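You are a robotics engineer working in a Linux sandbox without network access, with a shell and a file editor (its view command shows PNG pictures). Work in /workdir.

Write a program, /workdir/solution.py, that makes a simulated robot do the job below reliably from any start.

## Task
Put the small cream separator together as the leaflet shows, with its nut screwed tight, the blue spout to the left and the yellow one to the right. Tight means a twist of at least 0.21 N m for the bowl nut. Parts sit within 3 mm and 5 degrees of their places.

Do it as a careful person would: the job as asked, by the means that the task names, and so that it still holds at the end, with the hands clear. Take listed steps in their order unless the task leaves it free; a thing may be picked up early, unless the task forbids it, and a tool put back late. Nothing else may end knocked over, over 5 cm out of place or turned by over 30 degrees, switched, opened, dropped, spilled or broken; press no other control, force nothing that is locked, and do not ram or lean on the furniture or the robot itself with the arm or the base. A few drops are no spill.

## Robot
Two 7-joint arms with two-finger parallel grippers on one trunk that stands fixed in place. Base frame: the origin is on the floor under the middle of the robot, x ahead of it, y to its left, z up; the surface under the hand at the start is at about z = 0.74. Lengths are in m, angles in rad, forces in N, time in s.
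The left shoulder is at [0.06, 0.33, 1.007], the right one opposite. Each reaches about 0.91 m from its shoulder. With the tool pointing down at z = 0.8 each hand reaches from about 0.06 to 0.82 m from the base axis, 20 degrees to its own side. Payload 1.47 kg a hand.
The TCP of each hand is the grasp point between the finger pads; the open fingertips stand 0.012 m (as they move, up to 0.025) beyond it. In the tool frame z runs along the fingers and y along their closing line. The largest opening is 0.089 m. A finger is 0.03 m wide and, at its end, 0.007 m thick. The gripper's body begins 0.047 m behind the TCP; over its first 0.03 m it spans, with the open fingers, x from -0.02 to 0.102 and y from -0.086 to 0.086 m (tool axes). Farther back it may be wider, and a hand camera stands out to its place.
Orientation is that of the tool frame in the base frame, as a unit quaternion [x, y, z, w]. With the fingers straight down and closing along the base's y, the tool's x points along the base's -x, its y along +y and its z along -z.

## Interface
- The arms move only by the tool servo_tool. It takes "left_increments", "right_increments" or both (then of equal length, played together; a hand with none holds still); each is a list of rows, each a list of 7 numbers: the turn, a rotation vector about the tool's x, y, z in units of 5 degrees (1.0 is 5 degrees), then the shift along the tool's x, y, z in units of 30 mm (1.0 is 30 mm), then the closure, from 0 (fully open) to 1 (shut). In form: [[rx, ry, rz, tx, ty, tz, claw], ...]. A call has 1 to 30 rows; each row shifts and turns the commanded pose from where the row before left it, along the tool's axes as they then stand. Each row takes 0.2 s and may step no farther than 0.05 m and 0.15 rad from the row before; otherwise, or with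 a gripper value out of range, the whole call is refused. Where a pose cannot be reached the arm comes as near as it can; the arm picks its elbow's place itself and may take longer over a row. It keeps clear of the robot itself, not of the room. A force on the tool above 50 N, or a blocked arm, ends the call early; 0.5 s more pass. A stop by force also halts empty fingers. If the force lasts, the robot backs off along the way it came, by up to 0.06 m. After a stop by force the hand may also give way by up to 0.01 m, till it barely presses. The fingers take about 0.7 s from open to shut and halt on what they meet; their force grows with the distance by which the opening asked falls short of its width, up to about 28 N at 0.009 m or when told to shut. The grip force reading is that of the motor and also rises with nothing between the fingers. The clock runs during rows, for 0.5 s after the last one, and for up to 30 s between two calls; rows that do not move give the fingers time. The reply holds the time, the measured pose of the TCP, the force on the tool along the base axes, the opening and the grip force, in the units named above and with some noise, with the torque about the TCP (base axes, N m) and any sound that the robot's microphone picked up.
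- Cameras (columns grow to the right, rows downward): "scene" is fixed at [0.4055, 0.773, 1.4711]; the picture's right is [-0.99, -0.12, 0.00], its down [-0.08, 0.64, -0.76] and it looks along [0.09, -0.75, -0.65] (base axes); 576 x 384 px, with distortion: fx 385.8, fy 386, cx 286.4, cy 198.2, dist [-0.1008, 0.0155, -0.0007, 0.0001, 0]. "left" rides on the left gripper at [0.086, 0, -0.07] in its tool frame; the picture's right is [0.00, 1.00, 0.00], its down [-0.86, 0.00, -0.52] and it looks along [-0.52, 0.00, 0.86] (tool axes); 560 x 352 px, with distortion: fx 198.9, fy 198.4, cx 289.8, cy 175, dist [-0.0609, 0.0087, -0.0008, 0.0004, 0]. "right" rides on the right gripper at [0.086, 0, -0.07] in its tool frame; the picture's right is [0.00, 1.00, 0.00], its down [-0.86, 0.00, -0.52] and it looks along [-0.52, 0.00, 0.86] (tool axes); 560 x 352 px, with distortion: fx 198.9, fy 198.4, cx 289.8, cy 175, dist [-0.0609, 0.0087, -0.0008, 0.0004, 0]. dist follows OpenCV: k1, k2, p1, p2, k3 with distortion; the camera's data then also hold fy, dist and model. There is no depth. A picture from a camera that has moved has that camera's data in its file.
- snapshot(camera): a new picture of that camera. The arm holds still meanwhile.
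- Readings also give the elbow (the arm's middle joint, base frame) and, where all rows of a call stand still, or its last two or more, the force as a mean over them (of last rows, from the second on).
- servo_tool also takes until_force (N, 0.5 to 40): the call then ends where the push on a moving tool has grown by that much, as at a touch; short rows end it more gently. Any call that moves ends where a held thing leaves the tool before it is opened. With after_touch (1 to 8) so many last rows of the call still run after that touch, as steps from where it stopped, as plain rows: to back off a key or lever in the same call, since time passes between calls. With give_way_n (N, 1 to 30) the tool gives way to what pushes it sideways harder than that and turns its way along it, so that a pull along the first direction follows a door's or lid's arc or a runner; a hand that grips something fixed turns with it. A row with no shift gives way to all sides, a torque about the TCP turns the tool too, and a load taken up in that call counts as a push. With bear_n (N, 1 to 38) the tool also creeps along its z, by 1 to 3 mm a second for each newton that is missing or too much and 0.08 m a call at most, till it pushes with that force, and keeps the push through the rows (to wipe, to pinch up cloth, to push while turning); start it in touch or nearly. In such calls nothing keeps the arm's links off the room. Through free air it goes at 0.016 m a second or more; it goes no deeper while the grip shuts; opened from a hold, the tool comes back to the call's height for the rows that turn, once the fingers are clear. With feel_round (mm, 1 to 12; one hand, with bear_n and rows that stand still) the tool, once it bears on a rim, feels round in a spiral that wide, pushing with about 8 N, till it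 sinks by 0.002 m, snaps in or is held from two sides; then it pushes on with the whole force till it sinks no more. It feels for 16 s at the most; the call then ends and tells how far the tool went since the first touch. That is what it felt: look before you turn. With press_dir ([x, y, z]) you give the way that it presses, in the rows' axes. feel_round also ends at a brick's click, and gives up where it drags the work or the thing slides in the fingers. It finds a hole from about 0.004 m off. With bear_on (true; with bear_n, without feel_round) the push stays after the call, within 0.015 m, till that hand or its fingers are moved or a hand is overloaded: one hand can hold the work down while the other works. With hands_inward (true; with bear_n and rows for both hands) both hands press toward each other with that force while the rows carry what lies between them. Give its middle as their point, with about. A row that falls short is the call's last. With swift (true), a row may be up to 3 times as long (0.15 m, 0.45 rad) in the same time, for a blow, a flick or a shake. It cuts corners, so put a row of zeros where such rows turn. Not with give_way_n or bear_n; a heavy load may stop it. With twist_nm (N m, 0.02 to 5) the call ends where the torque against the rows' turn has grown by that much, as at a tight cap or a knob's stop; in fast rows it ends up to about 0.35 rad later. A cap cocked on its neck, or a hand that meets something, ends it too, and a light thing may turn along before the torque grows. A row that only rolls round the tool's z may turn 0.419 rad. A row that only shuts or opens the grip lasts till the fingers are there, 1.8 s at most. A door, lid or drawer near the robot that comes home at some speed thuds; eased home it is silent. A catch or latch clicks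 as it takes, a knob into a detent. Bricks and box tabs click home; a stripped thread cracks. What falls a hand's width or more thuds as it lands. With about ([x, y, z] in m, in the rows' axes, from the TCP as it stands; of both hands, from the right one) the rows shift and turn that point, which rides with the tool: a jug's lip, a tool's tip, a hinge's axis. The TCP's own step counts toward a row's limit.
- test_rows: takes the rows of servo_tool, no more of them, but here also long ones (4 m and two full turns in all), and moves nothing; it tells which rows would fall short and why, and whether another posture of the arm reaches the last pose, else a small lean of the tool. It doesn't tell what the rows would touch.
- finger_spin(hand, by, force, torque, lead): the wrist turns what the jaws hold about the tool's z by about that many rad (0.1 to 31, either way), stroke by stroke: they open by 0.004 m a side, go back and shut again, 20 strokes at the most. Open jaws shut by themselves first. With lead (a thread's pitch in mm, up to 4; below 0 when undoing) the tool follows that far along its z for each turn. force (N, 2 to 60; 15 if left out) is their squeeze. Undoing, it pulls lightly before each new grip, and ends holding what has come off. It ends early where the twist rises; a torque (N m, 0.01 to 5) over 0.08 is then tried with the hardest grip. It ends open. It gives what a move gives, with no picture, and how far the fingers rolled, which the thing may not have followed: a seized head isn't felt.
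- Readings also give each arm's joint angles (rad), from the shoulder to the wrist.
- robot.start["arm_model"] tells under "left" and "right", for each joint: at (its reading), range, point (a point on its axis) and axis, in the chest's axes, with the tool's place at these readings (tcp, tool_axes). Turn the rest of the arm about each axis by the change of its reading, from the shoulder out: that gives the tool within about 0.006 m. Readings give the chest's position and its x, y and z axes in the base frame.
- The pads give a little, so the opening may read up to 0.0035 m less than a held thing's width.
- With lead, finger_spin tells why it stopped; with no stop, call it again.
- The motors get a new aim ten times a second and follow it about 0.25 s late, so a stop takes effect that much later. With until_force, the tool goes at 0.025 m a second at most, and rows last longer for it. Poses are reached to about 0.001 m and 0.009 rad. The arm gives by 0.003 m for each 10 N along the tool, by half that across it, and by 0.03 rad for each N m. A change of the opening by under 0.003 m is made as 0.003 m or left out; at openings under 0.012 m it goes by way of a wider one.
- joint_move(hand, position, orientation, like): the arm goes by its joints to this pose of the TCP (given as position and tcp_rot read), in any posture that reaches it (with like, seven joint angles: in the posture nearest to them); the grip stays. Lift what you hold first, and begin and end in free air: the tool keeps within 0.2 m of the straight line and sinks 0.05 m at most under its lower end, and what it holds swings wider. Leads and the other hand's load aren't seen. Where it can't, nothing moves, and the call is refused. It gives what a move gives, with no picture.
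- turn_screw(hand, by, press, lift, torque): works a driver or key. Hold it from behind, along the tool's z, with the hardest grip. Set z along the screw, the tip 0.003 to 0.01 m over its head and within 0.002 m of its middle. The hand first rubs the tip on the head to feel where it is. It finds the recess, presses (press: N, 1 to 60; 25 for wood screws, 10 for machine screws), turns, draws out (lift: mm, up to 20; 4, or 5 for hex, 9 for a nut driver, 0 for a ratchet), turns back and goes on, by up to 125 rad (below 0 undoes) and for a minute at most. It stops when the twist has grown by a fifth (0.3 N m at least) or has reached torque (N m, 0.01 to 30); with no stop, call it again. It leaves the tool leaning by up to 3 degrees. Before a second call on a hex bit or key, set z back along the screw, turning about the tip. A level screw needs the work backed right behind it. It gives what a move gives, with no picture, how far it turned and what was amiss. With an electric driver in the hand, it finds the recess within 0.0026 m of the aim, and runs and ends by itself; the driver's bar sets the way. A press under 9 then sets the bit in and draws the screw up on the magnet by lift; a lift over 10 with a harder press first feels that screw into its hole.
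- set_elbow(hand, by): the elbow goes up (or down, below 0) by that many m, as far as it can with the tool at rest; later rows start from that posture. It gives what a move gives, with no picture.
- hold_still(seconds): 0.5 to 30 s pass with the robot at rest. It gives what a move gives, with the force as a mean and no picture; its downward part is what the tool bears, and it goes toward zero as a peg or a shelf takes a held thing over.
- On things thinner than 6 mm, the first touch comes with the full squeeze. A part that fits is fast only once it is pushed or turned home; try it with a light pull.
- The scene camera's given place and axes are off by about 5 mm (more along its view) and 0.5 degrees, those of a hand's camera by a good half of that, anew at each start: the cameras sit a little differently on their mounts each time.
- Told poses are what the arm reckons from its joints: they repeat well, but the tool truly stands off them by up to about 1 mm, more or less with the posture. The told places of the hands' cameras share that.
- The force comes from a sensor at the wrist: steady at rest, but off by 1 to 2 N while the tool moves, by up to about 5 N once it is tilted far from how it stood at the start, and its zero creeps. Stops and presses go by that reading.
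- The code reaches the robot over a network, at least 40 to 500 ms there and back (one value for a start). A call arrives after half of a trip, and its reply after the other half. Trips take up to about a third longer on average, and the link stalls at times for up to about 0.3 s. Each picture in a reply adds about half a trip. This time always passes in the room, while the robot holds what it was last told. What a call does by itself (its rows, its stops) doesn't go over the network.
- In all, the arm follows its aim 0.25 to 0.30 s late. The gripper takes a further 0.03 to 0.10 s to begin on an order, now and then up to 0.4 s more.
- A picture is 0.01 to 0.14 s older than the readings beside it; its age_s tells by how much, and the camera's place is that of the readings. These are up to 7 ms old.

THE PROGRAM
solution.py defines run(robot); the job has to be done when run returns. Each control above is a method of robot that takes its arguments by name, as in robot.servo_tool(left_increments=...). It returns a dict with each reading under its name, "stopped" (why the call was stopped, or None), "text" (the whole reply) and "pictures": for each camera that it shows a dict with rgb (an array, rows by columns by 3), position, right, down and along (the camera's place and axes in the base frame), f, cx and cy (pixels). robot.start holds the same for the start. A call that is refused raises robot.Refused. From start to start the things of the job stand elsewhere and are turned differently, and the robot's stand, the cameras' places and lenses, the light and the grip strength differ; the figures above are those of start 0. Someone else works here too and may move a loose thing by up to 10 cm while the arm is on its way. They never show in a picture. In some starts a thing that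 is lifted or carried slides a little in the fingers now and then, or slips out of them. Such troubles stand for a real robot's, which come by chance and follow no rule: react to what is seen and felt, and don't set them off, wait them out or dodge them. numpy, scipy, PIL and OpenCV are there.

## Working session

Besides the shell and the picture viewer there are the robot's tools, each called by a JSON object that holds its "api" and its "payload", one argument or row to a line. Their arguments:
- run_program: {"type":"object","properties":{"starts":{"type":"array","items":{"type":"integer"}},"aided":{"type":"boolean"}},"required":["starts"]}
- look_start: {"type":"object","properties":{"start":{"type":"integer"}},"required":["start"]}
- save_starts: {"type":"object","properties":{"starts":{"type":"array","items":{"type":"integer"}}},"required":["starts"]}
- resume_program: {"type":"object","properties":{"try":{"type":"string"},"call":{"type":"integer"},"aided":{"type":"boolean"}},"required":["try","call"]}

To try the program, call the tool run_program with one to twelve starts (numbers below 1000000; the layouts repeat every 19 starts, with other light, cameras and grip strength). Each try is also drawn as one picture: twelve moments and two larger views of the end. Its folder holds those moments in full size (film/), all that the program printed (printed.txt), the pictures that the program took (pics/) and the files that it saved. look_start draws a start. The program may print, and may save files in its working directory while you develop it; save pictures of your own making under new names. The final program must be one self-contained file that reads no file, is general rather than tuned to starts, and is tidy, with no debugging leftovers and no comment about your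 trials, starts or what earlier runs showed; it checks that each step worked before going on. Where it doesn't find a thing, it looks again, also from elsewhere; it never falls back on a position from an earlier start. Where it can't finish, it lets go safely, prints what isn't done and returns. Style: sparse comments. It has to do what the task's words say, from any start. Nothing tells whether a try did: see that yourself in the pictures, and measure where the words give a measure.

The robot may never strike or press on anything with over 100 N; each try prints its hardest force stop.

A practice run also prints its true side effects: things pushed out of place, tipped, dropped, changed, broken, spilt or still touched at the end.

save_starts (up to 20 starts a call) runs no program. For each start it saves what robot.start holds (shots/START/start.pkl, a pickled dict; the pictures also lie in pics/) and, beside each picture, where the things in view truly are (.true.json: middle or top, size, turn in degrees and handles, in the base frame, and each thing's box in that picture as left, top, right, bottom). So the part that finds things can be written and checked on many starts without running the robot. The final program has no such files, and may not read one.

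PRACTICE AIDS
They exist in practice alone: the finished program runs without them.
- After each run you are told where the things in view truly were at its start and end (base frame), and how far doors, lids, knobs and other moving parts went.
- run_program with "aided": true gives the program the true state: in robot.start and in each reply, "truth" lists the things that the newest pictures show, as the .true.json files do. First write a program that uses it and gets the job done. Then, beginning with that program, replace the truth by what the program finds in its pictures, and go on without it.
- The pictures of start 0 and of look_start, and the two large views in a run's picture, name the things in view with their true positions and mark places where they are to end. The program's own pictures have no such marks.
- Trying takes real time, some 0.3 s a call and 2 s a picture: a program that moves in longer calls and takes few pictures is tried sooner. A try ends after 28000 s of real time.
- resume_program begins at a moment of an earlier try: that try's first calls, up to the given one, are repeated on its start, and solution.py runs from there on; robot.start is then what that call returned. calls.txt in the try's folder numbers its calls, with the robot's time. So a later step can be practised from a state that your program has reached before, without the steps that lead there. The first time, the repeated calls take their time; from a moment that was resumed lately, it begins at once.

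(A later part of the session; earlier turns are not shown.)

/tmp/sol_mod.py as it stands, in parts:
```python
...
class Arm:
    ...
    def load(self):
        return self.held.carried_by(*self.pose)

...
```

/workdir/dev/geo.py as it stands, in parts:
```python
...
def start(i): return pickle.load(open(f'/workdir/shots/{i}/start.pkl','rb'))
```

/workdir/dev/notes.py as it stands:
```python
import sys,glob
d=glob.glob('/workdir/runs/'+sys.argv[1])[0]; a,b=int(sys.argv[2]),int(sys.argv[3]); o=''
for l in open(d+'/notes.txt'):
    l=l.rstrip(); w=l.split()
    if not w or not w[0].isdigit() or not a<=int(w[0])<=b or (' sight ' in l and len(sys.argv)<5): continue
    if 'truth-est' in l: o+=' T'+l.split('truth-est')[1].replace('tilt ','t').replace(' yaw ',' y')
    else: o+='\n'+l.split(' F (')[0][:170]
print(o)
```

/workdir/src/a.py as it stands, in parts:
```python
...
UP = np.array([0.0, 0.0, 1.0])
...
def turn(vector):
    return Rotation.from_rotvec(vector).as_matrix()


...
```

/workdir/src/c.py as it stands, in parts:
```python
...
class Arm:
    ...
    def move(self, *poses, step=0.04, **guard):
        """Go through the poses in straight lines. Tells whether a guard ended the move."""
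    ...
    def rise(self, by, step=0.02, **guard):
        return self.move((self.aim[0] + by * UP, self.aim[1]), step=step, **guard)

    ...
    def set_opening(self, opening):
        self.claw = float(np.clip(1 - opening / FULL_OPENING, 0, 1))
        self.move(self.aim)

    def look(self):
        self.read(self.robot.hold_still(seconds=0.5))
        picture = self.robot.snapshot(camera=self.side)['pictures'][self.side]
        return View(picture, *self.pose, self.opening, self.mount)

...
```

{"api": "run_program", "payload": {
  "starts": [38,39,40,41,42,43,44,45,46,47,48,49]
}}

```text
start 38: the program ran to its end; ended at 949 s after 415 calls; force stops 0; side effects: none; picture: runs/019_start38/film.png
truly, at the start (base frame, m): disc carrier middle [0.384, -0.011, 0.763], turned -21.0 degrees; cone disc middle [0.522, 0.377, 0.776], turned -97.0 degrees; cone disc middle [0.512, 0.292, 0.776], turned -97.0 degrees; cone disc middle [0.502, 0.208, 0.776], turned -97.0 degrees; cone disc middle [0.606, 0.367, 0.776], turned -97.0 degrees; cone disc middle [0.596, 0.282, 0.776], turned -97.0 degrees; necked disc middle [0.587, 0.198, 0.783], turned -97.0 degrees; bowl hood middle [0.36, 0.295, 0.771], turned -88.0 degrees; milk spout middle [0.709, -0.063, 0.754], turned -108.0 degrees; cream spout middle [0.476, -0.178, 0.754], turned -82.0 degrees; float chamber middle [0.425, -0.406, 0.763], turned -71.0 degrees; milk float middle [0.387, 0.105, 0.753], turned -28.0 degrees; milk tank middle [0.652, -0.307, 0.772], turned -116.0 degrees; bowl nut middle [0.434, 0.273, 0.746], turned 84.0 degrees; small separator crank middle [0.615, 0.05, 0.771], turned to 0.0 degrees (shut 0.0, open 360.0); drying board middle [0.554, 0.287, 0.764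], turned -97.0 degrees
truly, at the end (base frame, m): milk spout middle [0.53, 0.077, 0.87], turned 90.0 degrees; cream spout middle [0.53, 0.024, 0.892], turned -90.0 degrees; float chamber middle [0.53, 0.05, 0.923], turned -37.0 degrees; milk float middle [0.53, 0.05, 0.931], turned -21.0 degrees; milk tank middle [0.53, 0.051, 0.968], turned -107.0 degrees; drying board middle [0.554, 0.287, 0.764], turned -97.0 degrees
truly, parts that move: small separator crank turns from 0 (shut) to 360 (open) degrees: 0 at the start, 0 to 0 on the way, 0 at the end
troubles ['373 TROUBLE the tank slipped out of the fingers (None stopped in row 5 (right hand): the h']

start 39: the program ran to its end; ended at 1126 s after 459 calls; force stops 0; side effects: none; picture: runs/019_start39/film.png
truly, at the start (base frame, m): disc carrier middle [0.371, 0.095, 0.763], turned 4.0 degrees; cone disc middle [0.406, 0.373, 0.776], turned -79.0 degrees; cone disc middle [0.421, 0.29, 0.776], turned -79.0 degrees; cone disc middle [0.437, 0.206, 0.776], turned -79.0 degrees; cone disc middle [0.489, 0.389, 0.776], turned -79.0 degrees; cone disc middle [0.505, 0.306, 0.776], turned -79.0 degrees; necked disc middle [0.521, 0.222, 0.783], turned -79.0 degrees; bowl hood middle [0.645, 0.117, 0.771], turned 180.0 degrees; milk spout middle [0.612, -0.118, 0.754], turned 154.0 degrees; cream spout middle [0.38, -0.172, 0.754], turned 116.0 degrees; float chamber middle [0.402, -0.476, 0.763], turned 114.0 degrees; milk float middle [0.317, 0.222, 0.753], turned -145.0 degrees; milk tank middle [0.567, -0.294, 0.772], turned 8.0 degrees; bowl nut middle [0.295, 0.071, 0.746], turned 148.0 degrees; drying board middle [0.463, 0.298, 0.764], turned -79.0 degrees; small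 separator crank middle [0.565, 0.0, 0.771], turned to 0.0 degrees (shut 0.0, open 360.0)
truly, at the end (base frame, m): milk spout middle [0.48, 0.027, 0.87], turned 90.0 degrees; cream spout middle [0.481, -0.026, 0.892], turned -90.0 degrees; float chamber middle [0.481, 0.0, 0.923], turned 144.0 degrees; milk float middle [0.481, 0.0, 0.931], turned -145.0 degrees; drying board middle [0.463, 0.298, 0.764], turned -79.0 degrees
truly, parts that move: small separator crank turns from 0 (shut) to 360 (open) degrees: 0 at the start, 0 to 0 on the way, 0 at the end
troubles ['368 TROUBLE the chamber slipped out of the fingers (None stopped in row 4 (right hand): th']

start 40: the program ran to its end; ended at 856 s after 387 calls; force stops 0; side effects: none; picture: runs/019_start40/film.png
truly, at the start (base frame, m): disc carrier middle [0.823, 0.413, 0.763], turned 52.0 degrees; cone disc middle [0.612, 0.47, 0.776], turned -85.0 degrees; cone disc middle [0.62, 0.385, 0.776], turned -85.0 degrees; cone disc middle [0.628, 0.3, 0.776], turned -85.0 degrees; cone disc middle [0.697, 0.478, 0.776], turned -85.0 degrees; cone disc middle [0.705, 0.393, 0.776], turned -85.0 degrees; necked disc middle [0.712, 0.308, 0.783], turned -85.0 degrees; bowl hood middle [0.458, 0.479, 0.771], turned 24.0 degrees; milk spout middle [0.762, -0.032, 0.754], turned 138.0 degrees; cream spout middle [0.54, 0.003, 0.754], turned -53.0 degrees; float chamber middle [0.498, -0.21, 0.763], turned -79.0 degrees; milk float middle [0.481, 0.214, 0.753], turned -76.0 degrees; milk tank middle [0.693, -0.28, 0.772], turned -148.0 degrees; bowl nut middle [0.531, 0.288, 0.746], turned -49.0 degrees
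truly, at the end (base frame, m): milk spout middle [0.63, 0.176, 0.87], turned 90.0 degrees; cream spout middle [0.631, 0.124, 0.892], turned -90.0 degrees; float chamber middle [0.631, 0.15, 0.923], turned -60.0 degrees; milk float middle [0.63, 0.15, 0.931], turned -84.0 degrees; milk tank middle [0.631, 0.15, 0.968], turned -137.0 degrees
truly, parts that move: small separator crank turns from 0 (shut) to 360 (open) degrees: 0 at the start, 0 to 0 on the way, 0 at the end
troubles []

start 41: the program ran to its end; ended at 902 s after 409 calls; force stops 0; side effects: none; picture: runs/019_start41/film.png
truly, at the start (base frame, m): disc carrier middle [0.487, 0.06, 0.763], turned -105.0 degrees; cone disc middle [0.673, 0.369, 0.776], turned -87.0 degrees; cone disc middle [0.677, 0.284, 0.776], turned -87.0 degrees; cone disc middle [0.681, 0.199, 0.776], turned -87.0 degrees; cone disc middle [0.758, 0.373, 0.776], turned -87.0 degrees; cone disc middle [0.762, 0.288, 0.776], turned -87.0 degrees; necked disc middle [0.766, 0.203, 0.783], turned -87.0 degrees; bowl hood middle [0.506, 0.365, 0.771], turned 109.0 degrees; milk spout middle [0.77, -0.053, 0.754], turned 24.0 degrees; cream spout middle [0.563, -0.15, 0.754], turned -149.0 degrees; float chamber middle [0.564, -0.357, 0.763], turned -43.0 degrees; milk float middle [0.58, 0.114, 0.753], turned -14.0 degrees; milk tank middle [0.745, -0.341, 0.772], turned -146.0 degrees; bowl nut middle [0.567, 0.251, 0.746], turned 97.0 degrees
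truly, at the end (base frame, m): milk spout middle [0.63, 0.025, 0.87], turned 90.0 degrees; cream spout middle [0.63, -0.026, 0.892], turned -90.0 degrees; float chamber middle [0.63, 0.0, 0.923], turned -13.0 degrees; milk float middle [0.628, -0.001, 0.931], turned 15.0 degrees; milk tank middle [0.63, 0.0, 0.968], turned -146.0 degrees
truly, parts that move: small separator crank turns from 0 (shut) to 360 (open) degrees: 0 at the start, 0 to 0 on the way, 0 at the end
troubles []

start 42: the program ran to its end; ended at 795 s after 383 calls; force stops 0; side effects: none; picture: runs/019_start42/film.png
truly, at the start (base frame, m): disc carrier middle [0.706, 0.096, 0.763], turned -13.0 degrees; cone disc middle [0.548, 0.351, 0.776], turned -75.0 degrees; cone disc middle [0.57, 0.269, 0.776], turned -75.0 degrees; cone disc middle [0.591, 0.187, 0.776], turned -75.0 degrees; cone disc middle [0.63, 0.373, 0.776], turned -75.0 degrees; cone disc middle [0.652, 0.291, 0.776], turned -75.0 degrees; necked disc middle [0.673, 0.208, 0.783], turned -75.0 degrees; bowl hood middle [0.438, 0.256, 0.771], turned -159.0 degrees; milk spout middle [0.657, -0.163, 0.754], turned 32.0 degrees; cream spout middle [0.494, -0.153, 0.754], turned 88.0 degrees; float chamber middle [0.375, -0.273, 0.763], turned -93.0 degrees; milk float middle [0.384, 0.02, 0.753], turned 166.0 degrees; milk tank middle [0.53, -0.34, 0.772], turned -9.0 degrees; bowl nut middle [0.353, 0.086, 0.746], turned 3.0 degrees
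truly, at the end (base frame, m): bowl hood middle [0.531, 0.0, 0.863], turned -164.0 degrees; milk spout middle [0.53, 0.026, 0.87], turned 90.0 degrees; cream spout middle [0.531, -0.026, 0.892], turned -90.0 degrees; float chamber middle [0.532, 0.0, 0.923], turned -83.0 degrees; milk float middle [0.532, 0.001, 0.931], turned 166.0 degrees; milk tank middle [0.531, 0.001, 0.968], turned 12.0 degrees; bowl nut middle [0.53, 0.0, 0.9], turned -12.0 degrees
truly, parts that move: small separator crank turns from 0 (shut) to 360 (open) degrees: 0 at the start, 0 to 0 on the way, 0 at the end
troubles []

start 43: the program ran to its end; ended at 1002 s after 451 calls; force stops 0; side effects: none; picture: runs/019_start43/film.png
truly, at the start (base frame, m): disc carrier middle [0.441, 0.278, 0.763], turned 132.0 degrees; cone disc middle [0.538, 0.346, 0.776], turned -88.0 degrees; cone disc middle [0.54, 0.261, 0.776], turned -88.0 degrees; cone disc middle [0.543, 0.176, 0.776], turned -88.0 degrees; cone disc middle [0.623, 0.349, 0.776], turned -88.0 degrees; cone disc middle [0.625, 0.264, 0.776], turned -88.0 degrees; necked disc middle [0.628, 0.179, 0.783], turned -88.0 degrees; bowl hood middle [0.732, 0.264, 0.771], turned -50.0 degrees; milk spout middle [0.651, -0.145, 0.754], turned -109.0 degrees; cream spout middle [0.457, -0.04, 0.754], turned 116.0 degrees; float chamber middle [0.438, -0.274, 0.763], turned 113.0 degrees; milk float middle [0.708, 0.122, 0.753], turned 30.0 degrees; milk tank middle [0.651, -0.329, 0.772], turned -77.0 degrees; bowl nut middle [0.603, 0.447, 0.746], turned 79.0 degrees; small separator crank middle [0.665, 0.05, 0.771], turned to 0.0 degrees (shut 0.0, open 360.0)
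truly, at the end (base frame, m): milk spout middle [0.581, 0.077, 0.87], turned 90.0 degrees; cream spout middle [0.58, 0.025, 0.892], turned -90.0 degrees; float chamber middle [0.581, 0.051, 0.923], turned 153.0 degrees; milk float middle [0.58, 0.05, 0.931], turned 18.0 degrees; milk tank middle [0.581, 0.051, 0.968], turned -87.0 degrees
truly, parts that move: small separator crank turns from 0 (shut) to 360 (open) degrees: 0 at the start, 0 to 0 on the way, 0 at the end
troubles ['358 TROUBLE the chamber does not go home (None None)']

start 44: the program ran to its end; ended at 991 s after 416 calls; force stops 0; side effects: none; picture: runs/019_start44/film.png
truly, at the start (base frame, m): disc carrier middle [0.529, 0.32, 0.763], turned -171.0 degrees; cone disc middle [0.642, 0.478, 0.776], turned -98.0 degrees; cone disc middle [0.629, 0.394, 0.776], turned -98.0 degrees; cone disc middle [0.617, 0.31, 0.776], turned -98.0 degrees; cone disc middle [0.726, 0.466, 0.776], turned -98.0 degrees; cone disc middle [0.713, 0.382, 0.776], turned -98.0 degrees; necked disc middle [0.701, 0.297, 0.783], turned -98.0 degrees; bowl hood middle [0.459, 0.454, 0.771], turned -155.0 degrees; milk spout middle [0.719, -0.113, 0.754], turned -58.0 degrees; cream spout middle [0.532, -0.042, 0.754], turned -155.0 degrees; float chamber middle [0.481, -0.198, 0.763], turned 92.0 degrees; milk float middle [0.725, 0.031, 0.753], turned 11.0 degrees; milk tank middle [0.71, -0.3, 0.772], turned -167.0 degrees; bowl nut middle [0.49, 0.211, 0.746], turned -37.0 degrees
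truly, at the end (base frame, m): milk spout middle [0.629, 0.126, 0.87], turned 90.0 degrees; cream spout middle [0.63, 0.074, 0.892], turned -89.0 degrees; float chamber middle [0.631, 0.1, 0.923], turned 103.0 degrees; milk float middle [0.629, 0.1, 0.931], turned 3.0 degrees; milk tank middle [0.631, 0.099, 0.968], turned -157.0 degrees
truly, parts that move: small separator crank turns from 0 (shut) to 360 (open) degrees: 0 at the start, 0 to 0 on the way, 0 at the end
troubles []

start 45: the program ran to its end; ended at 1005 s after 406 calls; force stops 0; side effects: none; picture: runs/019_start45/film.png
truly, at the start (base frame, m): disc carrier middle [0.333, 0.206, 0.763], turned -173.0 degrees; cone disc middle [0.47, 0.312, 0.776], turned -87.0 degrees; cone disc middle [0.474, 0.227, 0.776], turned -87.0 degrees; cone disc middle [0.477, 0.142, 0.776], turned -87.0 degrees; cone disc middle [0.555, 0.316, 0.776], turned -87.0 degrees; cone disc middle [0.558, 0.231, 0.776], turned -87.0 degrees; necked disc middle [0.562, 0.146, 0.783], turned -87.0 degrees; bowl hood middle [0.302, 0.033, 0.771], turned 51.0 degrees; milk spout middle [0.567, -0.096, 0.754], turned -120.0 degrees; cream spout middle [0.327, -0.159, 0.754], turned 80.0 degrees; float chamber middle [0.396, -0.362, 0.763], turned 14.0 degrees; milk float middle [0.331, 0.352, 0.753], turned -142.0 degrees; milk tank middle [0.652, -0.301, 0.772], turned 171.0 degrees; bowl nut middle [0.392, 0.122, 0.746], turned -32.0 degrees; drying board middle [0.516, 0.229, 0.764], turned -87.0 degrees; small separator crank middle [0.515, 0.0, 0.771], turned to 0.0 degrees (shut 0.0, open 360.0)
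truly, at the end (base frame, m): milk spout middle [0.431, 0.026, 0.87], turned 90.0 degrees; cream spout middle [0.431, -0.025, 0.892], turned -90.0 degrees; float chamber middle [0.43, 0.001, 0.923], turned 44.0 degrees; milk float middle [0.431, -0.001, 0.931], turned -162.0 degrees; drying board middle [0.516, 0.229, 0.764], turned -87.0 degrees
truly, parts that move: small separator crank turns from 0 (shut) to 360 (open) degrees: 0 at the start, 0 to 0 on the way, 0 at the end
troubles []

start 46: the program ran to its end; ended at 873 s after 412 calls; force stops 0; side effects: none; picture: runs/019_start46/film.png
truly, at the start (base frame, m): disc carrier middle [0.671, 0.123, 0.763], turned 152.0 degrees; cone disc middle [0.61, 0.391, 0.776], turned -90.0 degrees; cone disc middle [0.61, 0.306, 0.776], turned -90.0 degrees; cone disc middle [0.609, 0.221, 0.776], turned -90.0 degrees; cone disc middle [0.695, 0.391, 0.776], turned -90.0 degrees; cone disc middle [0.695, 0.306, 0.776], turned -90.0 degrees; necked disc middle [0.694, 0.221, 0.783], turned -90.0 degrees; bowl hood middle [0.386, 0.364, 0.771], turned -138.0 degrees; milk spout middle [0.648, -0.091, 0.754], turned 172.0 degrees; cream spout middle [0.412, -0.121, 0.754], turned -109.0 degrees; float chamber middle [0.447, -0.384, 0.763], turned 41.0 degrees; milk float middle [0.413, 0.062, 0.753], turned 62.0 degrees; milk tank middle [0.709, -0.328, 0.772], turned -163.0 degrees; bowl nut middle [0.392, 0.177, 0.746], turned -149.0 degrees; small separator crank middle [0.615, 0.05, 0.771], turned to 0.0 degrees (shut 0.0, open 360.0)
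truly, at the end (base frame, m): bowl hood middle [0.531, 0.05, 0.863], turned -158.0 degrees; milk spout middle [0.53, 0.075, 0.87], turned 90.0 degrees; cream spout middle [0.53, 0.024, 0.892], turned -90.0 degrees; float chamber middle [0.53, 0.05, 0.923], turned 71.0 degrees; milk float middle [0.53, 0.05, 0.931], turned 42.0 degrees; milk tank middle [0.53, 0.05, 0.968], turned -124.0 degrees; bowl nut middle [0.53, 0.05, 0.9], turned -165.0 degrees
truly, parts that move: small separator crank turns from 0 (shut) to 360 (open) degrees: 0 at the start, 0 to 0 on the way, 0 at the end
troubles ['302 TROUBLE the yellow spout has been moved (None None)']

start 47: the program ran to its end; ended at 880 s after 392 calls; force stops 0; side effects: none; picture: runs/019_start47/film.png
truly, at the start (base frame, m): disc carrier middle [0.404, 0.184, 0.763], turned -18.0 degrees; cone disc middle [0.583, 0.339, 0.776], turned -114.0 degrees; cone disc middle [0.548, 0.261, 0.776], turned -114.0 degrees; cone disc middle [0.513, 0.184, 0.776], turned -114.0 degrees; cone disc middle [0.66, 0.304, 0.776], turned -114.0 degrees; cone disc middle [0.625, 0.227, 0.776], turned -114.0 degrees; necked disc middle [0.59, 0.149, 0.783], turned -114.0 degrees; bowl hood middle [0.404, 0.292, 0.771], turned -119.0 degrees; milk spout middle [0.707, -0.137, 0.754], turned 129.0 degrees; cream spout middle [0.495, -0.209, 0.754], turned 36.0 degrees; float chamber middle [0.483, -0.429, 0.763], turned -39.0 degrees; milk float middle [0.465, 0.057, 0.753], turned -26.0 degrees; milk tank middle [0.72, -0.377, 0.772], turned -155.0 degrees; bowl nut middle [0.445, 0.45, 0.746], turned 97.0 degrees
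truly, at the end (base frame, m): bowl hood middle [0.58, 0.0, 0.863], turned -118.0 degrees; milk spout middle [0.581, 0.027, 0.87], turned 90.0 degrees; cream spout middle [0.58, -0.026, 0.892], turned -90.0 degrees; float chamber middle [0.581, 0.0, 0.923], turned -19.0 degrees; milk float middle [0.579, 0.001, 0.931], turned -28.0 degrees; milk tank middle [0.58, 0.0, 0.968], turned -137.0 degrees; bowl nut middle [0.58, 0.0, 0.9], turned 52.0 degrees
truly, parts that move: small separator crank turns from 0 (shut) to 360 (open) degrees: 0 at the start, 0 to 0 on the way, 0 at the end
troubles []

start 48: the program ran to its end; ended at 1617 s after 439 calls; force stops 0; side effects: none; picture: runs/019_start48/film.png
truly, at the start (base frame, m): disc carrier middle [0.396, 0.065, 0.763], turned 30.0 degrees; cone disc middle [0.607, 0.38, 0.776], turned -114.0 degrees; cone disc middle [0.572, 0.303, 0.776], turned -114.0 degrees; cone disc middle [0.537, 0.225, 0.776], turned -114.0 degrees; cone disc middle [0.685, 0.345, 0.776], turned -114.0 degrees; cone disc middle [0.65, 0.268, 0.776], turned -114.0 degrees; necked disc middle [0.615, 0.19, 0.783], turned -114.0 degrees; bowl hood middle [0.376, 0.456, 0.771], turned -91.0 degrees; milk spout middle [0.646, -0.059, 0.754], turned -66.0 degrees; cream spout middle [0.467, -0.082, 0.754], turned 180.0 degrees; float chamber middle [0.456, -0.255, 0.763], turned 64.0 degrees; milk float middle [0.346, -0.027, 0.753], turned -64.0 degrees; milk tank middle [0.715, -0.263, 0.772], turned 83.0 degrees; bowl nut middle [0.367, 0.317, 0.746], turned 4.0 degrees
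truly, at the end (base frame, m): milk spout middle [0.529, 0.076, 0.87], turned 90.0 degrees; cream spout middle [0.53, 0.024, 0.892], turned -90.0 degrees; float chamber middle [0.53, 0.049, 0.923], turned 75.0 degrees; milk float middle [0.528, 0.05, 0.931], turned -61.0 degrees; milk tank middle [0.529, 0.049, 0.968], turned 123.0 degrees
truly, parts that move: small separator crank turns from 0 (shut) to 360 (open) degrees: 0 at the start, 0 to 0 on the way, 0 at the end
troubles []

start 49: the program ran to its end; ended at 1002 s after 411 calls; force stops 0; side effects: none; picture: runs/019_start49/film.png
truly, at the start (base frame, m): disc carrier middle [0.548, -0.096, 0.763], turned 121.0 degrees; cone disc middle [0.675, 0.427, 0.776], turned -108.0 degrees; cone disc middle [0.649, 0.346, 0.776], turned -108.0 degrees; cone disc middle [0.622, 0.266, 0.776], turned -108.0 degrees; cone disc middle [0.756, 0.401, 0.776], turned -108.0 degrees; cone disc middle [0.729, 0.32, 0.776], turned -108.0 degrees; necked disc middle [0.703, 0.239, 0.783], turned -108.0 degrees; bowl hood middle [0.51, 0.141, 0.771], turned 152.0 degrees; milk spout middle [0.713, -0.106, 0.754], turned -8.0 degrees; cream spout middle [0.49, 0.013, 0.754], turned 3.0 degrees; float chamber middle [0.62, -0.269, 0.763], turned 87.0 degrees; milk float middle [0.496, 0.234, 0.753], turned 92.0 degrees; milk tank middle [0.795, -0.338, 0.772], turned 63.0 degrees; bowl nut middle [0.508, 0.382, 0.746], turned 98.0 degrees
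truly, at the end (base frame, m): milk spout middle [0.629, 0.076, 0.87], turned 90.0 degrees; cream spout middle [0.629, 0.024, 0.892], turned -90.0 degrees; float chamber middle [0.63, 0.049, 0.923], turned 107.0 degrees; milk float middle [0.628, 0.049, 0.931], turned 90.0 degrees; milk tank middle [0.63, 0.049, 0.968], turned 92.0 degrees
truly, parts that move: small separator crank turns from 0 (shut) to 360 (open) degrees: 0 at the start, 0 to 0 on the way, 0 at the end
troubles []
```

```bash
cd /workdir && for s in 38 39 40 41 42 43 44 45 46 47 48 49; do echo "== $s $(grep -h ' spin ' runs/019_start$s/notes.txt | tail -1 | cut -c1-170)"; grep -hE "after (tank|nut)" runs/019_start$s/notes.txt | tail -2; done; python dev/notes.py 019_start43 318 400 | cut -c1-150; grep PLAN runs/019_start48/notes.txt | awk '{print $1,$3,$4,$NF}' | tr '\n' ';'; tail -1 runs/019_start48/notes.txt
```

```text
== 38 262 spin the twist at the wrist rose to the torque asked for 0.017 2 154.0 [0.3 0.1 0.4]
268 after nut [-0.3 0.1 -9.0] lean 3.6 turn 0 0.520
413 after tank [0.2 0.7 0.0] lean 0.126 turn 0 0.672
== 39 304 spin the twist at the wrist rose to the torque asked for 0.017 2 154.1 [-0.8 -0.3 -0.2]
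310 after nut [0.5 0.1 -7.2] lean 0.633 turn 0 0.676
457 after tank [1.9 -0.1 0.1] lean 0.184 turn 0 0.661
== 40 262 spin the twist at the wrist rose to the torque asked for 8.8 6 154.2 [-0.5 0.4 0.7]
268 after nut [0.1 0.1 -9.2] lean 2.3 turn 0 0.569
385 after tank [0.9 0.3 0.3] lean 0.204 turn 0 0.719
== 41 257 spin the twist at the wrist rose to the torque asked for 8.8 6 154.4 [-0.3 0.2 0.4]
263 after nut [0.0 -0.1 -9.0] lean 2.1 turn 0 0.551
407 after tank [-0.5 0.0 0.0] lean 0.158 turn 0 0.686
== 42 259 spin the twist at the wrist rose to the torque asked for 8.8 6 154.0 [0.7 -0.2 -0.8]
265 after nut [-0.1 -0.1 -8.7] lean 2.7 turn 0 0.532
381 after tank [0.7 1.2 0.3] lean 0.043 turn 0 0.667
== 43 265 spin the twist at the wrist rose to the torque asked for 9.4 6 154.0 [-0.3 0.3 -0.3]
271 after nut [0.1 0.1 -8.7] lean 1.4 turn 0 0.492
449 after tank [0.7 1.1 0.2] lean 0.188 turn 0 0.643
== 44 273 spin the twist at the wrist rose to the torque asked for 0.017 2 154.0 [-0.6 0.2 0.2]
279 after nut [0.3 0.1 -7.8] lean 0.886 turn 0 0.624
414 after tank [0.5 -1.1 -0.0] lean 0.261 turn 0 0.688
== 45 276 spin the twist at the wrist rose to the torque asked for 2.2 4 154.0 [-0.7 0.8 0.1]
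282 after nut [-0.1 -0.2 -8.7] lean 2.4 turn 0 0.408
404 after tank [0.0 1.0 0.2] lean 0.130 turn 0 0.658
== 46 269 spin the twist at the wrist rose to the torque asked for 0.017 2 154.0 [1.1 1.0 -0.1]
275 after nut [-0.1 -0.3 -8.8] lean 4.1 turn 0 0.527
410 after tank [-0.6 -0.2 -0.0] lean 0.186 turn 0 0.719
== 47 268 spin the twist at the wrist rose to the torque asked for 9.5 6 154.2 [0.0 -0.6 0.1]
274 after nut [0.3 0.0 -8.8] lean 2.9 turn 0 0.667
390 after tank [-0.4 1.1 0.2] lean 0.553 turn 0 0.570
== 48 319 spin the twist at the wrist rose to the torque asked for 8.8 5 154.0 [0.1 0.2 -1.5]
325 after nut [-0.5 -0.2 -8.0] lean 3.5 turn 0 0.454
437 after tank [-0.4 -0.4 0.2] lean 0.152 turn 0 0.591
== 49 288 spin the twist at the wrist rose to the torque asked for 1.2 2 154.0 [0.6 -0.2 -0.4]
294 after nut [0.1 -0.1 -8.9] lean 2.5 turn 0 0.540
409 after tank [-1.2 -0.6 -0.1] lean 0.690 turn 0 0.710

323 after yellow spout [0.2 1.5 2.3] lean 0.964 turn 0 0.663
323 bearing -90.3
323 PLAN chamber right cost 0.553 tilt 10.0 yaw 10.0 aside 0.000 [0.6 0.0 0.9] clock 775.9
327 confirm chamber ([0.4370 -0.2749 0.7400] [-0.2 1.4 0.0] 0.000 0.459)
329 down [0.1 -0.3 -0.0]
330 closed 0.051 0.052 d [0.4 -0.2 0.5]
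335 inspect [-5.6 0.1 46.6] change [1.1 0.1 -0.2] rot [-0.1 2.5 -0.0] 0.539
337 seat chamber 0 offset [0.0 0.0 0.0] touched True gap [0.5 -0.3 3.2]
340 inspect [-5.5 0.1 46.6] change [0.1 0.0 -0.1] rot [-0.0 0.1 0.0] 0.534
344 seat chamber 1 offset [0.0 0.0 0.0] touched True gap [0.3 0.1 2.8]
347 inspect [-5.1 0.2 46.5] change [0.4 0.1 -0.0] rot [-0.1 0.7 -0.0] 0.532
352 seat chamber 2 offset [0.0 0.0 0.0] touched True gap [0.7 0.6 3.4]
355 inspect [-5.0 0.2 46.6] change [0.0 0.0 0.0] rot [-0.0 0.1 -0.0] 0.518
357 seat chamber 3 offset [0.0 0.0 0.0] touched True gap [0.4 0.4 2.9]
358 TROUBLE the chamber does not go home (None None)
383 after yellow spout [0.1 1.7 -0.3] lean 0.201 turn 0 0.705
383 bearing -90.2
383 STOCK 3 of 3 ()
383 PLAN chamber left cost 0.000 tilt 0.000 yaw -30.0 aside 0.000 [0.6 0.0 0.9] clock 881.6
386 confirm chamber ([0.4195 0.1116 0.7400] [0.1 -1.9 0.0] 0.000 0.554)
388 down [0.1 -0.1 -0.4]
389 closed 0.052 0.052 d [0.1 -0.1 -0.3]
394 inspect [0.5 0.0 47.4] change [0.6 0.0 0.4] rot [-0.0 1.7 0.0] 0.467
396 seat chamber 0 offset [0.0 0.0 0.0] touched True gap [0.1 0.4 0.0]
42 carrier right 87.4;65 disc left 57.0;90 disc left 211.3;112 disc left 251.6;134 disc left 291.0;158 disc left 335.9;181 necked disc 379.0;206 hood left 425.1;229 nut left 467.5;325 blue spout 170.1;348 yellow spout 1444.1;371 chamber right 1490.1;393 float left 1400.1;415 tank right 1535.3;439 END real 2102.0 cpu 53.8
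```

View /workdir/runs/019_start45/film.png

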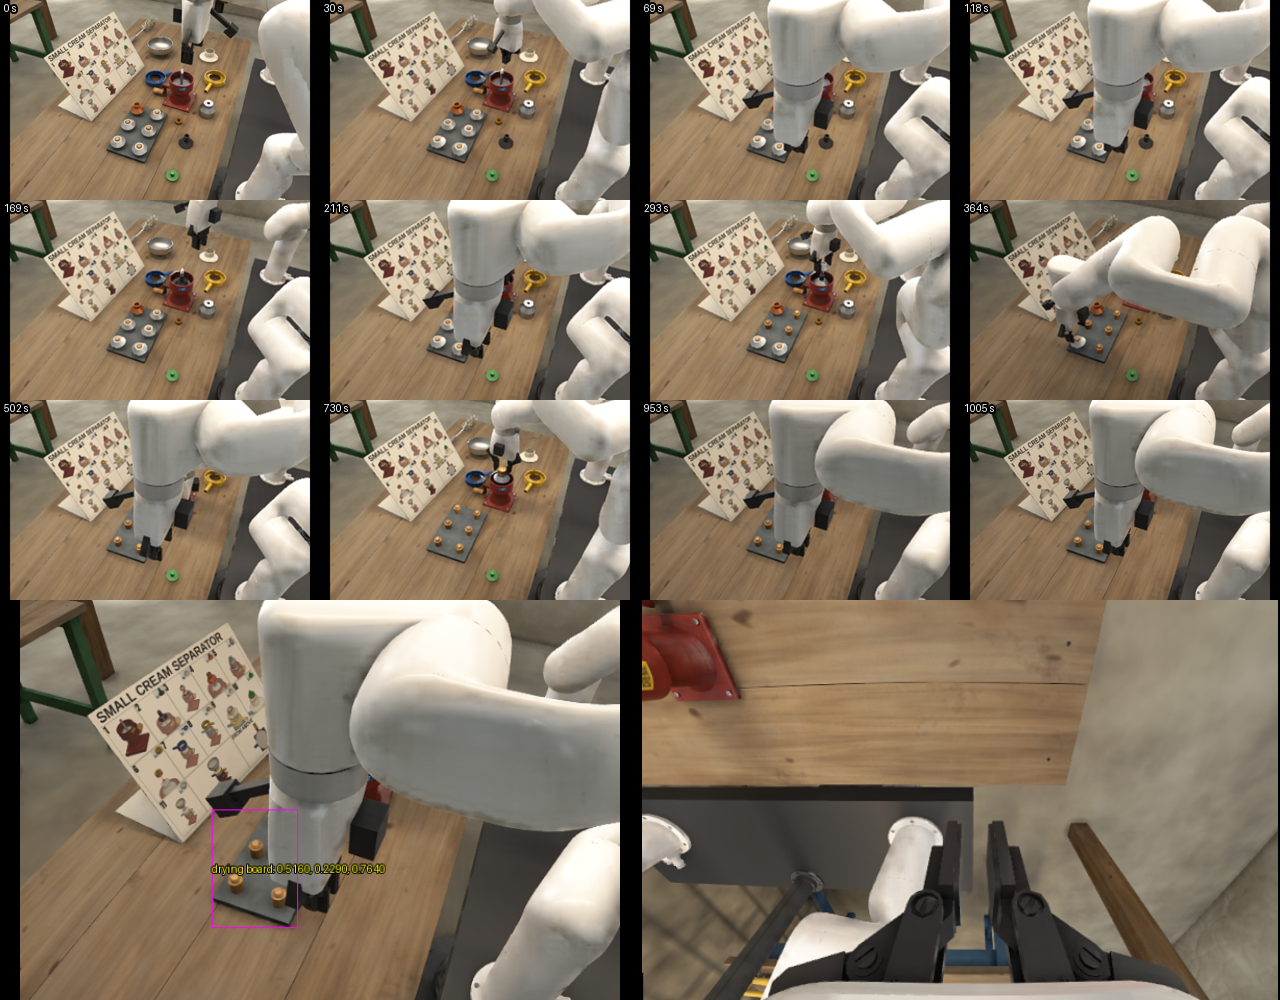

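```bash
cd /workdir && python dev/notes.py 019_start48 229 325 | cut -c1-170; for s in 38 39 44 45 49; do grep -h ' spin ' runs/019_start$s/notes.txt | cut -c1-120; echo; done
```

```text
229 after hood [-0.5 -0.5 0.7] lean 0.296 turn 0 0.470
229 PLAN nut left cost 0.104 tilt 0.000 yaw 0.000 aside 0.000 [0.5 0.0 0.9] clock 467.5
233 confirm nut ([0.3675 0.3172 0.7400] [-0.4 -0.2 0.0] 0.000 0.501)
235 down [-0.1 -0.0 -0.7]
236 closed 0.030 0.030 d [0.0 0.2 -0.6]
241 inspect [-0.2 0.1 27.8] change [-0.1 0.1 -0.3] rot [-0.0 -0.3 0.0] 0.639
246 seat nut 0 offset [-0.2 -0.0 0.0] touched True gap [0.1 0.0 0.6]
253 after nut [0.1 0.2 0.5] lean 0.638 turn 0 0.565
261 spin None 14.0 6 160.2 [-0.4 -0.1 0.5]
263 spin None 14.0 6 156.8 [0.2 0.3 0.4]
265 spin None 14.0 8 154.0 [-0.3 -0.1 -0.6]
267 spin None 14.0 8 154.0 [3.1 1.3 -1.9]
271 spin None 9.8 7 154.0 [0.3 0.5 -2.7]
281 after nut [0.8 0.2 -6.8] lean 0.238 turn 0 0.635
287 spin None 9.3 7 154.0 [0.2 -0.1 1.1]
289 spin None 14.0 9 154.0 [0.1 0.0 -3.8]
294 spin None 14.0 5 154.0 [-0.3 0.3 -2.4]
299 spin None 10.1 8 154.0 [0.0 -0.4 -2.9]
301 spin None 14.0 6 154.0 [-0.1 0.1 -2.7]
308 after nut [0.8 0.1 -7.2] lean 0.038 turn 0 0.607
315 spin None 14.0 6 154.0 [-0.1 0.0 -2.0]
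317 spin None 13.6 7 154.0 [-0.1 -0.1 -1.6]
319 spin the twist at the wrist rose to the torque asked for 8.8 5 154.0 [0.1 0.2 -1.5]
325 after nut [-0.5 -0.2 -8.0] lean 3.5 turn 0 0.454
325 PLAN blue spout right cost 2.3 tilt 0.000 yaw 114.1 aside 0.000 [0.5 0.0 0.9] clock 170.1
256 spin None 14.0 6 159.9 [0.2 0.3 0.1]
258 spin None 14.0 6 156.5 [0.1 -0.2 0.2]
260 spin None 12.7 8 154.0 [0.1 0.1 -0.9]
262 spin the twist at the wrist rose to the torque asked for 0.017 2 154.0 [0.3 0.1 0.4]

280 spin None 14.0 6 159.7 [-0.3 0.0 -0.2]
282 spin None 14.0 6 156.3 [-0.1 -0.3 1.8]
285 spin None 13.4 9 154.0 [-0.2 0.2 -1.2]
287 spin None 9.7 8 154.0 [0.5 -0.8 -1.2]
289 spin None 8.2 8 154.0 [0.4 0.7 -0.4]
304 spin the twist at the wrist rose to the torque asked for 0.017 2 154.1 [-0.8 -0.3 -0.2]

262 spin None 14.0 6 159.4 [-0.9 -0.5 -0.3]
266 spin None 14.0 6 156.0 [0.0 0.4 -0.2]
268 spin None 13.8 10 154.0 [0.3 -0.2 -0.2]
273 spin the twist at the wrist rose to the torque asked for 0.017 2 154.0 [-0.6 0.2 0.2]

267 spin None 14.0 6 159.2 [-0.5 -0.1 -0.0]
270 spin None 14.0 6 155.8 [-0.6 0.0 -0.6]
273 spin None 14.0 7 154.0 [-0.7 0.8 -0.1]
276 spin the twist at the wrist rose to the torque asked for 2.2 4 154.0 [-0.7 0.8 0.1]

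263 spin None 14.0 6 159.9 [0.3 -0.5 -0.2]
265 spin None 14.0 6 156.5 [0.3 0.2 1.3]
269 spin None 14.0 8 154.0 [0.4 -0.7 0.7]
273 spin None 13.0 9 154.0 [-0.1 -0.3 -0.2]
275 spin None 14.0 8 154.0 [0.1 -0.3 -1.1]
288 spin the twist at the wrist rose to the torque asked for 1.2 2 154.0 [0.6 -0.2 -0.4]
```

```bash
cd /workdir && python - <<'EOF'
import pickle,numpy as np
from scipy.spatial.transform import Rotation as R
for s in (48,39,42):
    st,L=pickle.load(open(f'runs/019_start{s}/log.pkl','rb'))
    print('==',s); first=True
    for i,(n,k,r) in enumerate(L,1):
        if n=='finger_spin':
            h=k['hand']; p=L[i-2][2]
            if first and s==48: print(r['text'][:1500]); print(r.keys()); first=False
            a=R.from_quat(r[h+'_tcp_rot']).as_matrix()
            print(i,h,'dt %.0f'%(r['clock']-p['clock']),'z0 %.4f z1 %.4f'%(p[h+'_position'][2],r[h+'_position'][2]),'xy',r[h+'_position'][:2],'w0',p[h+'_grip_width'],'w1',r[h+'_grip_width'],'F',r[h+'_force'],'T',r[h+'_ft_torque'],'j7 %.2f %.2f'%(p[h+'_joint angles'][6],r[h+'_joint angles'][6]),'rolled',r['fingers rolled'],r['strokes'],'tilt %.1f'%np.degrees(np.arccos(-a[2,2])))
EOF
```

```text
== 48
clock: 574.1
left_position: [0.5297, 0.0495, 0.9295]
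left_tcp_rot: [-0.084, 0.996, 0.002, -0.001]
left_force: [0.1, 0.7, -0.7]
left_mean force: [0.02, 0.61, -0.44]
left_ft_torque: [-0.1, 0.01, -0.01]
left_grip_width: 0.0453
left_gripper_force: 0.0
left_joint angles: [-1.761, -0.476, 2.142, 1.763, 0.435, 1.148, -2.728]
left_elbow: [0.134, 0.181, 1.2539]
right_position: [0.3301, -0.4601, 1.0799]
right_tcp_rot: [1.0, 0.002, 0.001, -0.002]
right_force: [0.4, 0.0, 0.0]
right_mean force: [0.5, -0.12, 0.04]
right_ft_torque: [0.0, 0.07, 0.0]
right_grip_width: 0.0269
right_gripper_force: 0.1
right_joint angles: [-0.672, -0.616, 0.154, 2.258, 0.093, 1.494, -0.557]
right_elbow: [-0.034, -0.245, 1.2761]
chest position: [0.0, -0.0001, 1.007]
chest axes: [[1.0, 0.0, 0.0], [0.0, 1.0, 0.0], [0.0, 0.0, 1.0]]
fingers rolled: 13.998
strokes: 6
dict_keys(['stopped', 'text', 'clock', 'left_position', 'left_tcp_rot', 'left_force', 'left_mean force', 'left_ft_torque', 'left_grip_width', 'left_gripper_force', 'left_joint angles', 'left_elbow', 'right_position', 'right_tcp_rot', 'right_force', 'right_mean force', 'right_ft_torque', 'right_grip_width', 'right_gripper_force', 'right_joint angles', 'right_elbow', 'chest position', 'chest axes', 'fingers rolled', 'strokes', 'pictures'])
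261 left dt 52 z0 0.9323 z1 0.9295 xy [0.5297, 0.0495] w0 0.0299 w1 0.0453 F [0.1, 0.7, -0.7] T [-0.1, 0.01, -0.01] j7 -1.25 -2.73 rolled 13.998 6 tilt 0.3
263 left dt 61 z0 0.9288 z1 0.9261 xy [0.5303, 0.0499] w0 0.0453 w1 0.0453 F [0.5, 0.1, -0.7] T [-0.01, 0.07, 0.0] j7 -2.73 -1.18 rolled 13.998 6 tilt 0.7
265 left dt 66 z0 0.9260 z1 0.9222 xy [0.5298, 0.0495] w0 0.0453 w1 0.0455 F [0.4, 0.5, -1.0] T [-0.08, 0.07, 0.01] j7 -1.17 0.45 rolled 13.998 8 tilt 0.2
267 left dt 60 z0 0.9235 z1 0.9209 xy [0.5332, 0.0509] w0 0.0455 w1 0.0444 F [0.3, 0.5, -0.4] T [-0.09, 0.04, 0.0] j7 0.45 -2.80 rolled 13.963 8 tilt 0.2
271 left dt 70 z0 0.9222 z1 0.9201 xy [0.5304, 0.0501] w0 0.0439 w1 0.0453 F [0.1, 0.6, -0.5] T [-0.09, 0.01, 0.0] j7 -2.79 -0.22 rolled 9.774 7 tilt 0.1
287 left dt 62 z0 0.9254 z1 0.9239 xy [0.5303, 0.0495] w0 0.0297 w1 0.0453 F [0.1, 0.3, -0.7] T [-0.04, 0.02, 0.01] j7 -0.44 -0.30 rolled 9.285 7 tilt 0.3
289 left dt 79 z0 0.9229 z1 0.9190 xy [0.5302, 0.0496] w0 0.0453 w1 0.046 F [0.3, 0.8, -0.7] T [-0.12, 0.03, 0.0] j7 -0.30 2.26 rolled 13.998 9 tilt 0.5
294 left dt 48 z0 0.9234 z1 0.9204 xy [0.5298, 0.0499] w0 0.046 w1 0.0449 F [0.3, 1.0, -1.1] T [-0.15, 0.04, 0.0] j7 2.27 -2.00 rolled 13.998 5 tilt 0.5
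299 left dt 72 z0 0.9227 z1 0.9199 xy [0.5301, 0.0492] w0 0.0449 w1 0.0449 F [0.5, 0.4, -0.7] T [-0.07, 0.07, -0.01] j7 -2.01 1.32 rolled 10.105 8 tilt 0.2
301 left dt 54 z0 0.9231 z1 0.9201 xy [0.53, 0.0497] w0 0.0449 w1 0.0449 F [0.2, 0.7, -0.4] T [-0.1, 0.04, -0.01] j7 1.32 -0.10 rolled 13.998 6 tilt 0.3
315 left dt 58 z0 0.9245 z1 0.9208 xy [0.53, 0.0496] w0 0.0297 w1 0.0453 F [0.4, 0.5, -1.0] T [-0.07, 0.05, 0.0] j7 -0.51 -1.78 rolled 13.998 6 tilt 0.0
317 left dt 67 z0 0.9232 z1 0.9212 xy [0.53, 0.0495] w0 0.0453 w1 0.0453 F [0.2, 0.6, -0.9] T [-0.09, 0.02, 0.0] j7 -1.78 -2.73 rolled 13.614 7 tilt 0.2
319 left dt 52 z0 0.9229 z1 0.9213 xy [0.5302, 0.0498] w0 0.0453 w1 0.0449 F [0.2, 0.5, -1.0] T [-0.08, 0.02, -0.01] j7 -2.73 -2.19 rolled 8.831 5 tilt 0.2
== 39
280 right dt 50 z0 0.9315 z1 0.9283 xy [0.4796, -0.0002] w0 0.0293 w1 0.0444 F [-0.7, -0.3, 0.3] T [0.05, -0.11, 0.03] j7 1.18 2.50 rolled 13.998 6 tilt 1.1
282 right dt 58 z0 0.9281 z1 0.9270 xy [0.4798, -0.0005] w0 0.0444 w1 0.0444 F [-0.8, -0.1, 0.4] T [0.03, -0.14, 0.02] j7 2.48 0.79 rolled 13.998 6 tilt 0.9
285 right dt 72 z0 0.9250 z1 0.9216 xy [0.4797, -0.0] w0 0.0444 w1 0.0447 F [-0.7, -0.2, 0.1] T [0.04, -0.12, 0.04] j7 0.80 -1.29 rolled 13.404 9 tilt 0.4
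287 right dt 61 z0 0.9224 z1 0.9216 xy [0.4804, -0.001] w0 0.0447 w1 0.0444 F [-0.5, 0.0, 0.3] T [0.01, -0.08, 0.03] j7 -1.29 1.84 rolled 9.687 8 tilt 0.1
289 right dt 69 z0 0.9227 z1 0.9224 xy [0.4803, 0.0005] w0 0.0444 w1 0.0444 F [-0.4, -0.3, 0.1] T [0.07, -0.08, 0.03] j7 1.84 -0.21 rolled 8.203 8 tilt 0.2
304 right dt 13 z0 0.9226 z1 0.9227 xy [0.4791, -0.0005] w0 0.0299 w1 0.0455 F [-0.7, -0.4, 0.7] T [0.08, -0.13, 0.03] j7 0.07 0.39 rolled 0.017 2 tilt 0.3
== 42
252 left dt 50 z0 0.9311 z1 0.9269 xy [0.5308, -0.0004] w0 0.0295 w1 0.0445 F [0.1, 0.2, 0.0] T [-0.04, 0.01, 0.0] j7 -0.62 -2.17 rolled 13.998 6 tilt 0.8
256 left dt 58 z0 0.9286 z1 0.9246 xy [0.5305, -0.0003] w0 0.0445 w1 0.0445 F [-0.1, 0.1, 0.1] T [-0.03, -0.03, 0.0] j7 -2.17 -0.61 rolled 13.998 6 tilt 0.8
259 left dt 46 z0 0.9242 z1 0.9220 xy [0.5304, -0.0002] w0 0.0445 w1 0.0435 F [0.0, 0.5, 0.2] T [-0.08, -0.02, 0.01] j7 -0.61 -0.38 rolled 8.779 6 tilt 0.5
```

```bash
cd /workdir && cat src/a.py src/b.py src/c.py > solution.py && cat >> solution.py <<'EOF'

def run(robot):
    side = 'left' if robot.start['left_position'][2] < 1.0 else 'right'
    arm = Arm(robot, side)
    print('j7', arm.reply[side + '_joint angles'][6], arm.place)
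    for stroke in range(3):
        arm.set_opening(0.045)
        arm.move((arm.aim[0], turn(0.9 * UP) @ arm.aim[1]))
        r = robot.hold_still(seconds=0.5); t0 = r[side + '_ft_torque'][2]
        arm.set_opening(0)
        out = [f'w {arm.opening} gf {arm.reply[side + "_gripper_force"]} t0 {t0} |']
        for k in range(12):
            arm.move((arm.aim[0], turn(-0.075 * UP) @ arm.aim[1]))
            out.append(f'{arm.reply[side + "_ft_torque"][2] - t0:.2f}/{arm.opening * 1e3:.1f}')
        print(' '.join(out))
    arm.set_opening(0.045)
    arm.rise(0.04)
    v = arm.look()
    cv2.imwrite('nut.png', cv2.resize(v.image[..., ::-1], None, fx=2, fy=2))
EOF
```

```text
(no output)
```

{"api": "resume_program", "payload": {
  "try": "runs/019_start48",
  "call": 265,
  "aided": true
}}

```text
start 48: the program ran to its end; ended at 767 s after 52 calls; force stops 0; side effects: none; picture: runs/020_start48/film.png
truly, at the start (base frame, m): disc carrier middle [0.396, 0.065, 0.763], turned 30.0 degrees; cone disc middle [0.607, 0.38, 0.776], turned -114.0 degrees; cone disc middle [0.572, 0.303, 0.776], turned -114.0 degrees; cone disc middle [0.537, 0.225, 0.776], turned -114.0 degrees; cone disc middle [0.685, 0.345, 0.776], turned -114.0 degrees; cone disc middle [0.65, 0.268, 0.776], turned -114.0 degrees; necked disc middle [0.615, 0.19, 0.783], turned -114.0 degrees; bowl hood middle [0.376, 0.456, 0.771], turned -91.0 degrees; milk spout middle [0.646, -0.059, 0.754], turned -66.0 degrees; cream spout middle [0.467, -0.082, 0.754], turned 180.0 degrees; float chamber middle [0.456, -0.255, 0.763], turned 64.0 degrees; milk float middle [0.346, -0.027, 0.753], turned -64.0 degrees; milk tank middle [0.715, -0.263, 0.772], turned 83.0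 degrees; bowl nut middle [0.367, 0.317, 0.746], turned 4.0 degrees
truly, at the end (base frame, m): bowl hood middle [0.53, 0.049, 0.863], turned -119.0 degrees; milk spout middle [0.646, -0.059, 0.754], turned -66.0 degrees; cream spout middle [0.467, -0.082, 0.754], turned 180.0 degrees; float chamber middle [0.456, -0.255, 0.763], turned 64.0 degrees; milk float middle [0.346, -0.027, 0.753], turned -64.0 degrees; milk tank middle [0.715, -0.263, 0.772], turned 83.0 degrees; bowl nut middle [0.53, 0.05, 0.9], turned -21.0 degrees; small separator crank middle [0.615, 0.05, 0.771], turned to 0.0 degrees (shut 0.0, open 360.0); drying board middle [0.611, 0.285, 0.764], turned -114.0 degrees; leaflet middle [0.873, 0.087, 0.873], turned -95.0 degrees
truly, parts that move: small separator crank turns from 0 (shut) to 360 (open) degrees: 0 at the start, 0 to 0 on the way, 0 at the end
j7 0.452 [0.5299 0.0494 0.9222]
w 0.0297 gf 20.8 t0 0.0 | 0.18/29.9 0.13/29.9 0.09/29.7 0.01/29.7 0.14/28.8 0.29/29.2 0.22/29.7 0.19/29.9 0.13/29.9 0.08/29.7 0.01/29.7 0.14/29.2
w 0.0297 gf 20.4 t0 0.01 | 0.18/29.9 0.14/29.9 0.05/29.7 0.04/29.7 0.11/29.2 0.27/29.2 0.20/29.7 0.21/29.9 0.16/29.9 0.08/29.7 0.02/29.7 0.12/29.2
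w 0.0297 gf 20.5 t0 0.0 | 0.16/29.9 0.14/29.9 0.11/29.9 0.04/29.7 0.08/29.2 0.27/29.2 0.23/29.7 0.19/29.9 0.16/29.9 0.11/29.7 0.07/29.7 0.08/29.2
[ WARN:0@887.836] global loadsave.cpp:1063 imwrite_ Unsupported depth image for selected encoder is fallbacked to CV_8U.
```

```bash
cd /workdir && python - <<'EOF'
import pickle,numpy as np,glob
out=[]
for d in sorted(glob.glob('runs/01[6789]_start*')):
    st,L=pickle.load(open(d+'/log.pkl','rb'))
    F={}
    for h in('left','right'):
        f=[r[h+'_gripper_force'] for n,k,r in L if h+'_gripper_force' in r and r[h+'_gripper_force']>12 and r[h+'_grip_width']>0.012]
        F[h]=np.median(f) if f else 0
    sp=[(r['fingers rolled'],r['stopped']) for n,k,r in L if n=='finger_spin']
    out.append((max(F.values()),d[5:],F['left'],F['right'],len(sp),round(sum(s[0] for s in sp),1)))
for o in sorted(out): print(o[1],'%.1f %.1f'%o[2:4],o[4:],end=' | ')
EOF
```

```text
017_start15 19.8 19.8 (4, 47.0) | 019_start45 19.8 19.8 (4, 44.2) | 018_start23 20.8 20.8 (4, 43.5) | 019_start38 20.8 20.7 (4, 40.7) | 018_start20 20.8 21.0 (5, 56.3) | 019_start48 20.9 21.0 (13, 163.6) | 018_start8 21.8 21.9 (4, 42.2) | 017_start8 21.8 22.0 (3, 41.1) | 017_start10 22.9 22.9 (3, 39.4) | 018_start3 22.9 22.9 (4, 37.8) | 019_start39 22.9 22.9 (6, 59.3) | 016_start3 22.3 23.0 (0, 0) | 017_start11 23.8 23.8 (4, 43.2) | 019_start49 23.8 23.6 (6, 70.2) | 017_start9 23.9 23.8 (3, 38.1) | 018_start9 23.9 23.9 (4, 42.3) | 017_start14 24.4 0.0 (0, 0) | 019_start47 24.9 24.9 (3, 37.5) | 018_start14 25.7 25.9 (4, 42.3) | 019_start44 26.9 26.8 (4, 41.8) | 016_start1 27.8 27.8 (3, 36.9) | 017_start13 27.8 27.7 (4, 41.2) | 017_start4 27.8 27.8 (3, 37.8) | 017_start5 27.8 27.5 (3, 36.8) | 018_start16 27.8 27.7 (3, 37.9) | 018_start19 27.7 27.8 (3, 40.1) | 019_start41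 27.8 27.8 (3, 36.8) | 019_start43 27.8 27.8 (3, 37.4) | 016_start2 27.9 27.6 (3, 39.7) | 017_start12 27.9 27.9 (3, 41.6) | 017_start6 27.7 27.9 (4, 45.8) | 017_start7 27.9 27.8 (3, 36.7) | 018_start17 27.8 27.9 (4, 42.0) | 018_start18 27.7 27.9 (3, 37.3) | 018_start21 27.9 27.6 (3, 37.1) | 018_start6 27.8 27.9 (4, 39.0) | 019_start40 27.9 27.5 (3, 36.8) | 019_start42 27.9 27.6 (3, 36.8) | 019_start46 27.9 27.9 (4, 41.1) | 016_start0 27.8 28.0 (3, 36.9) | 
```

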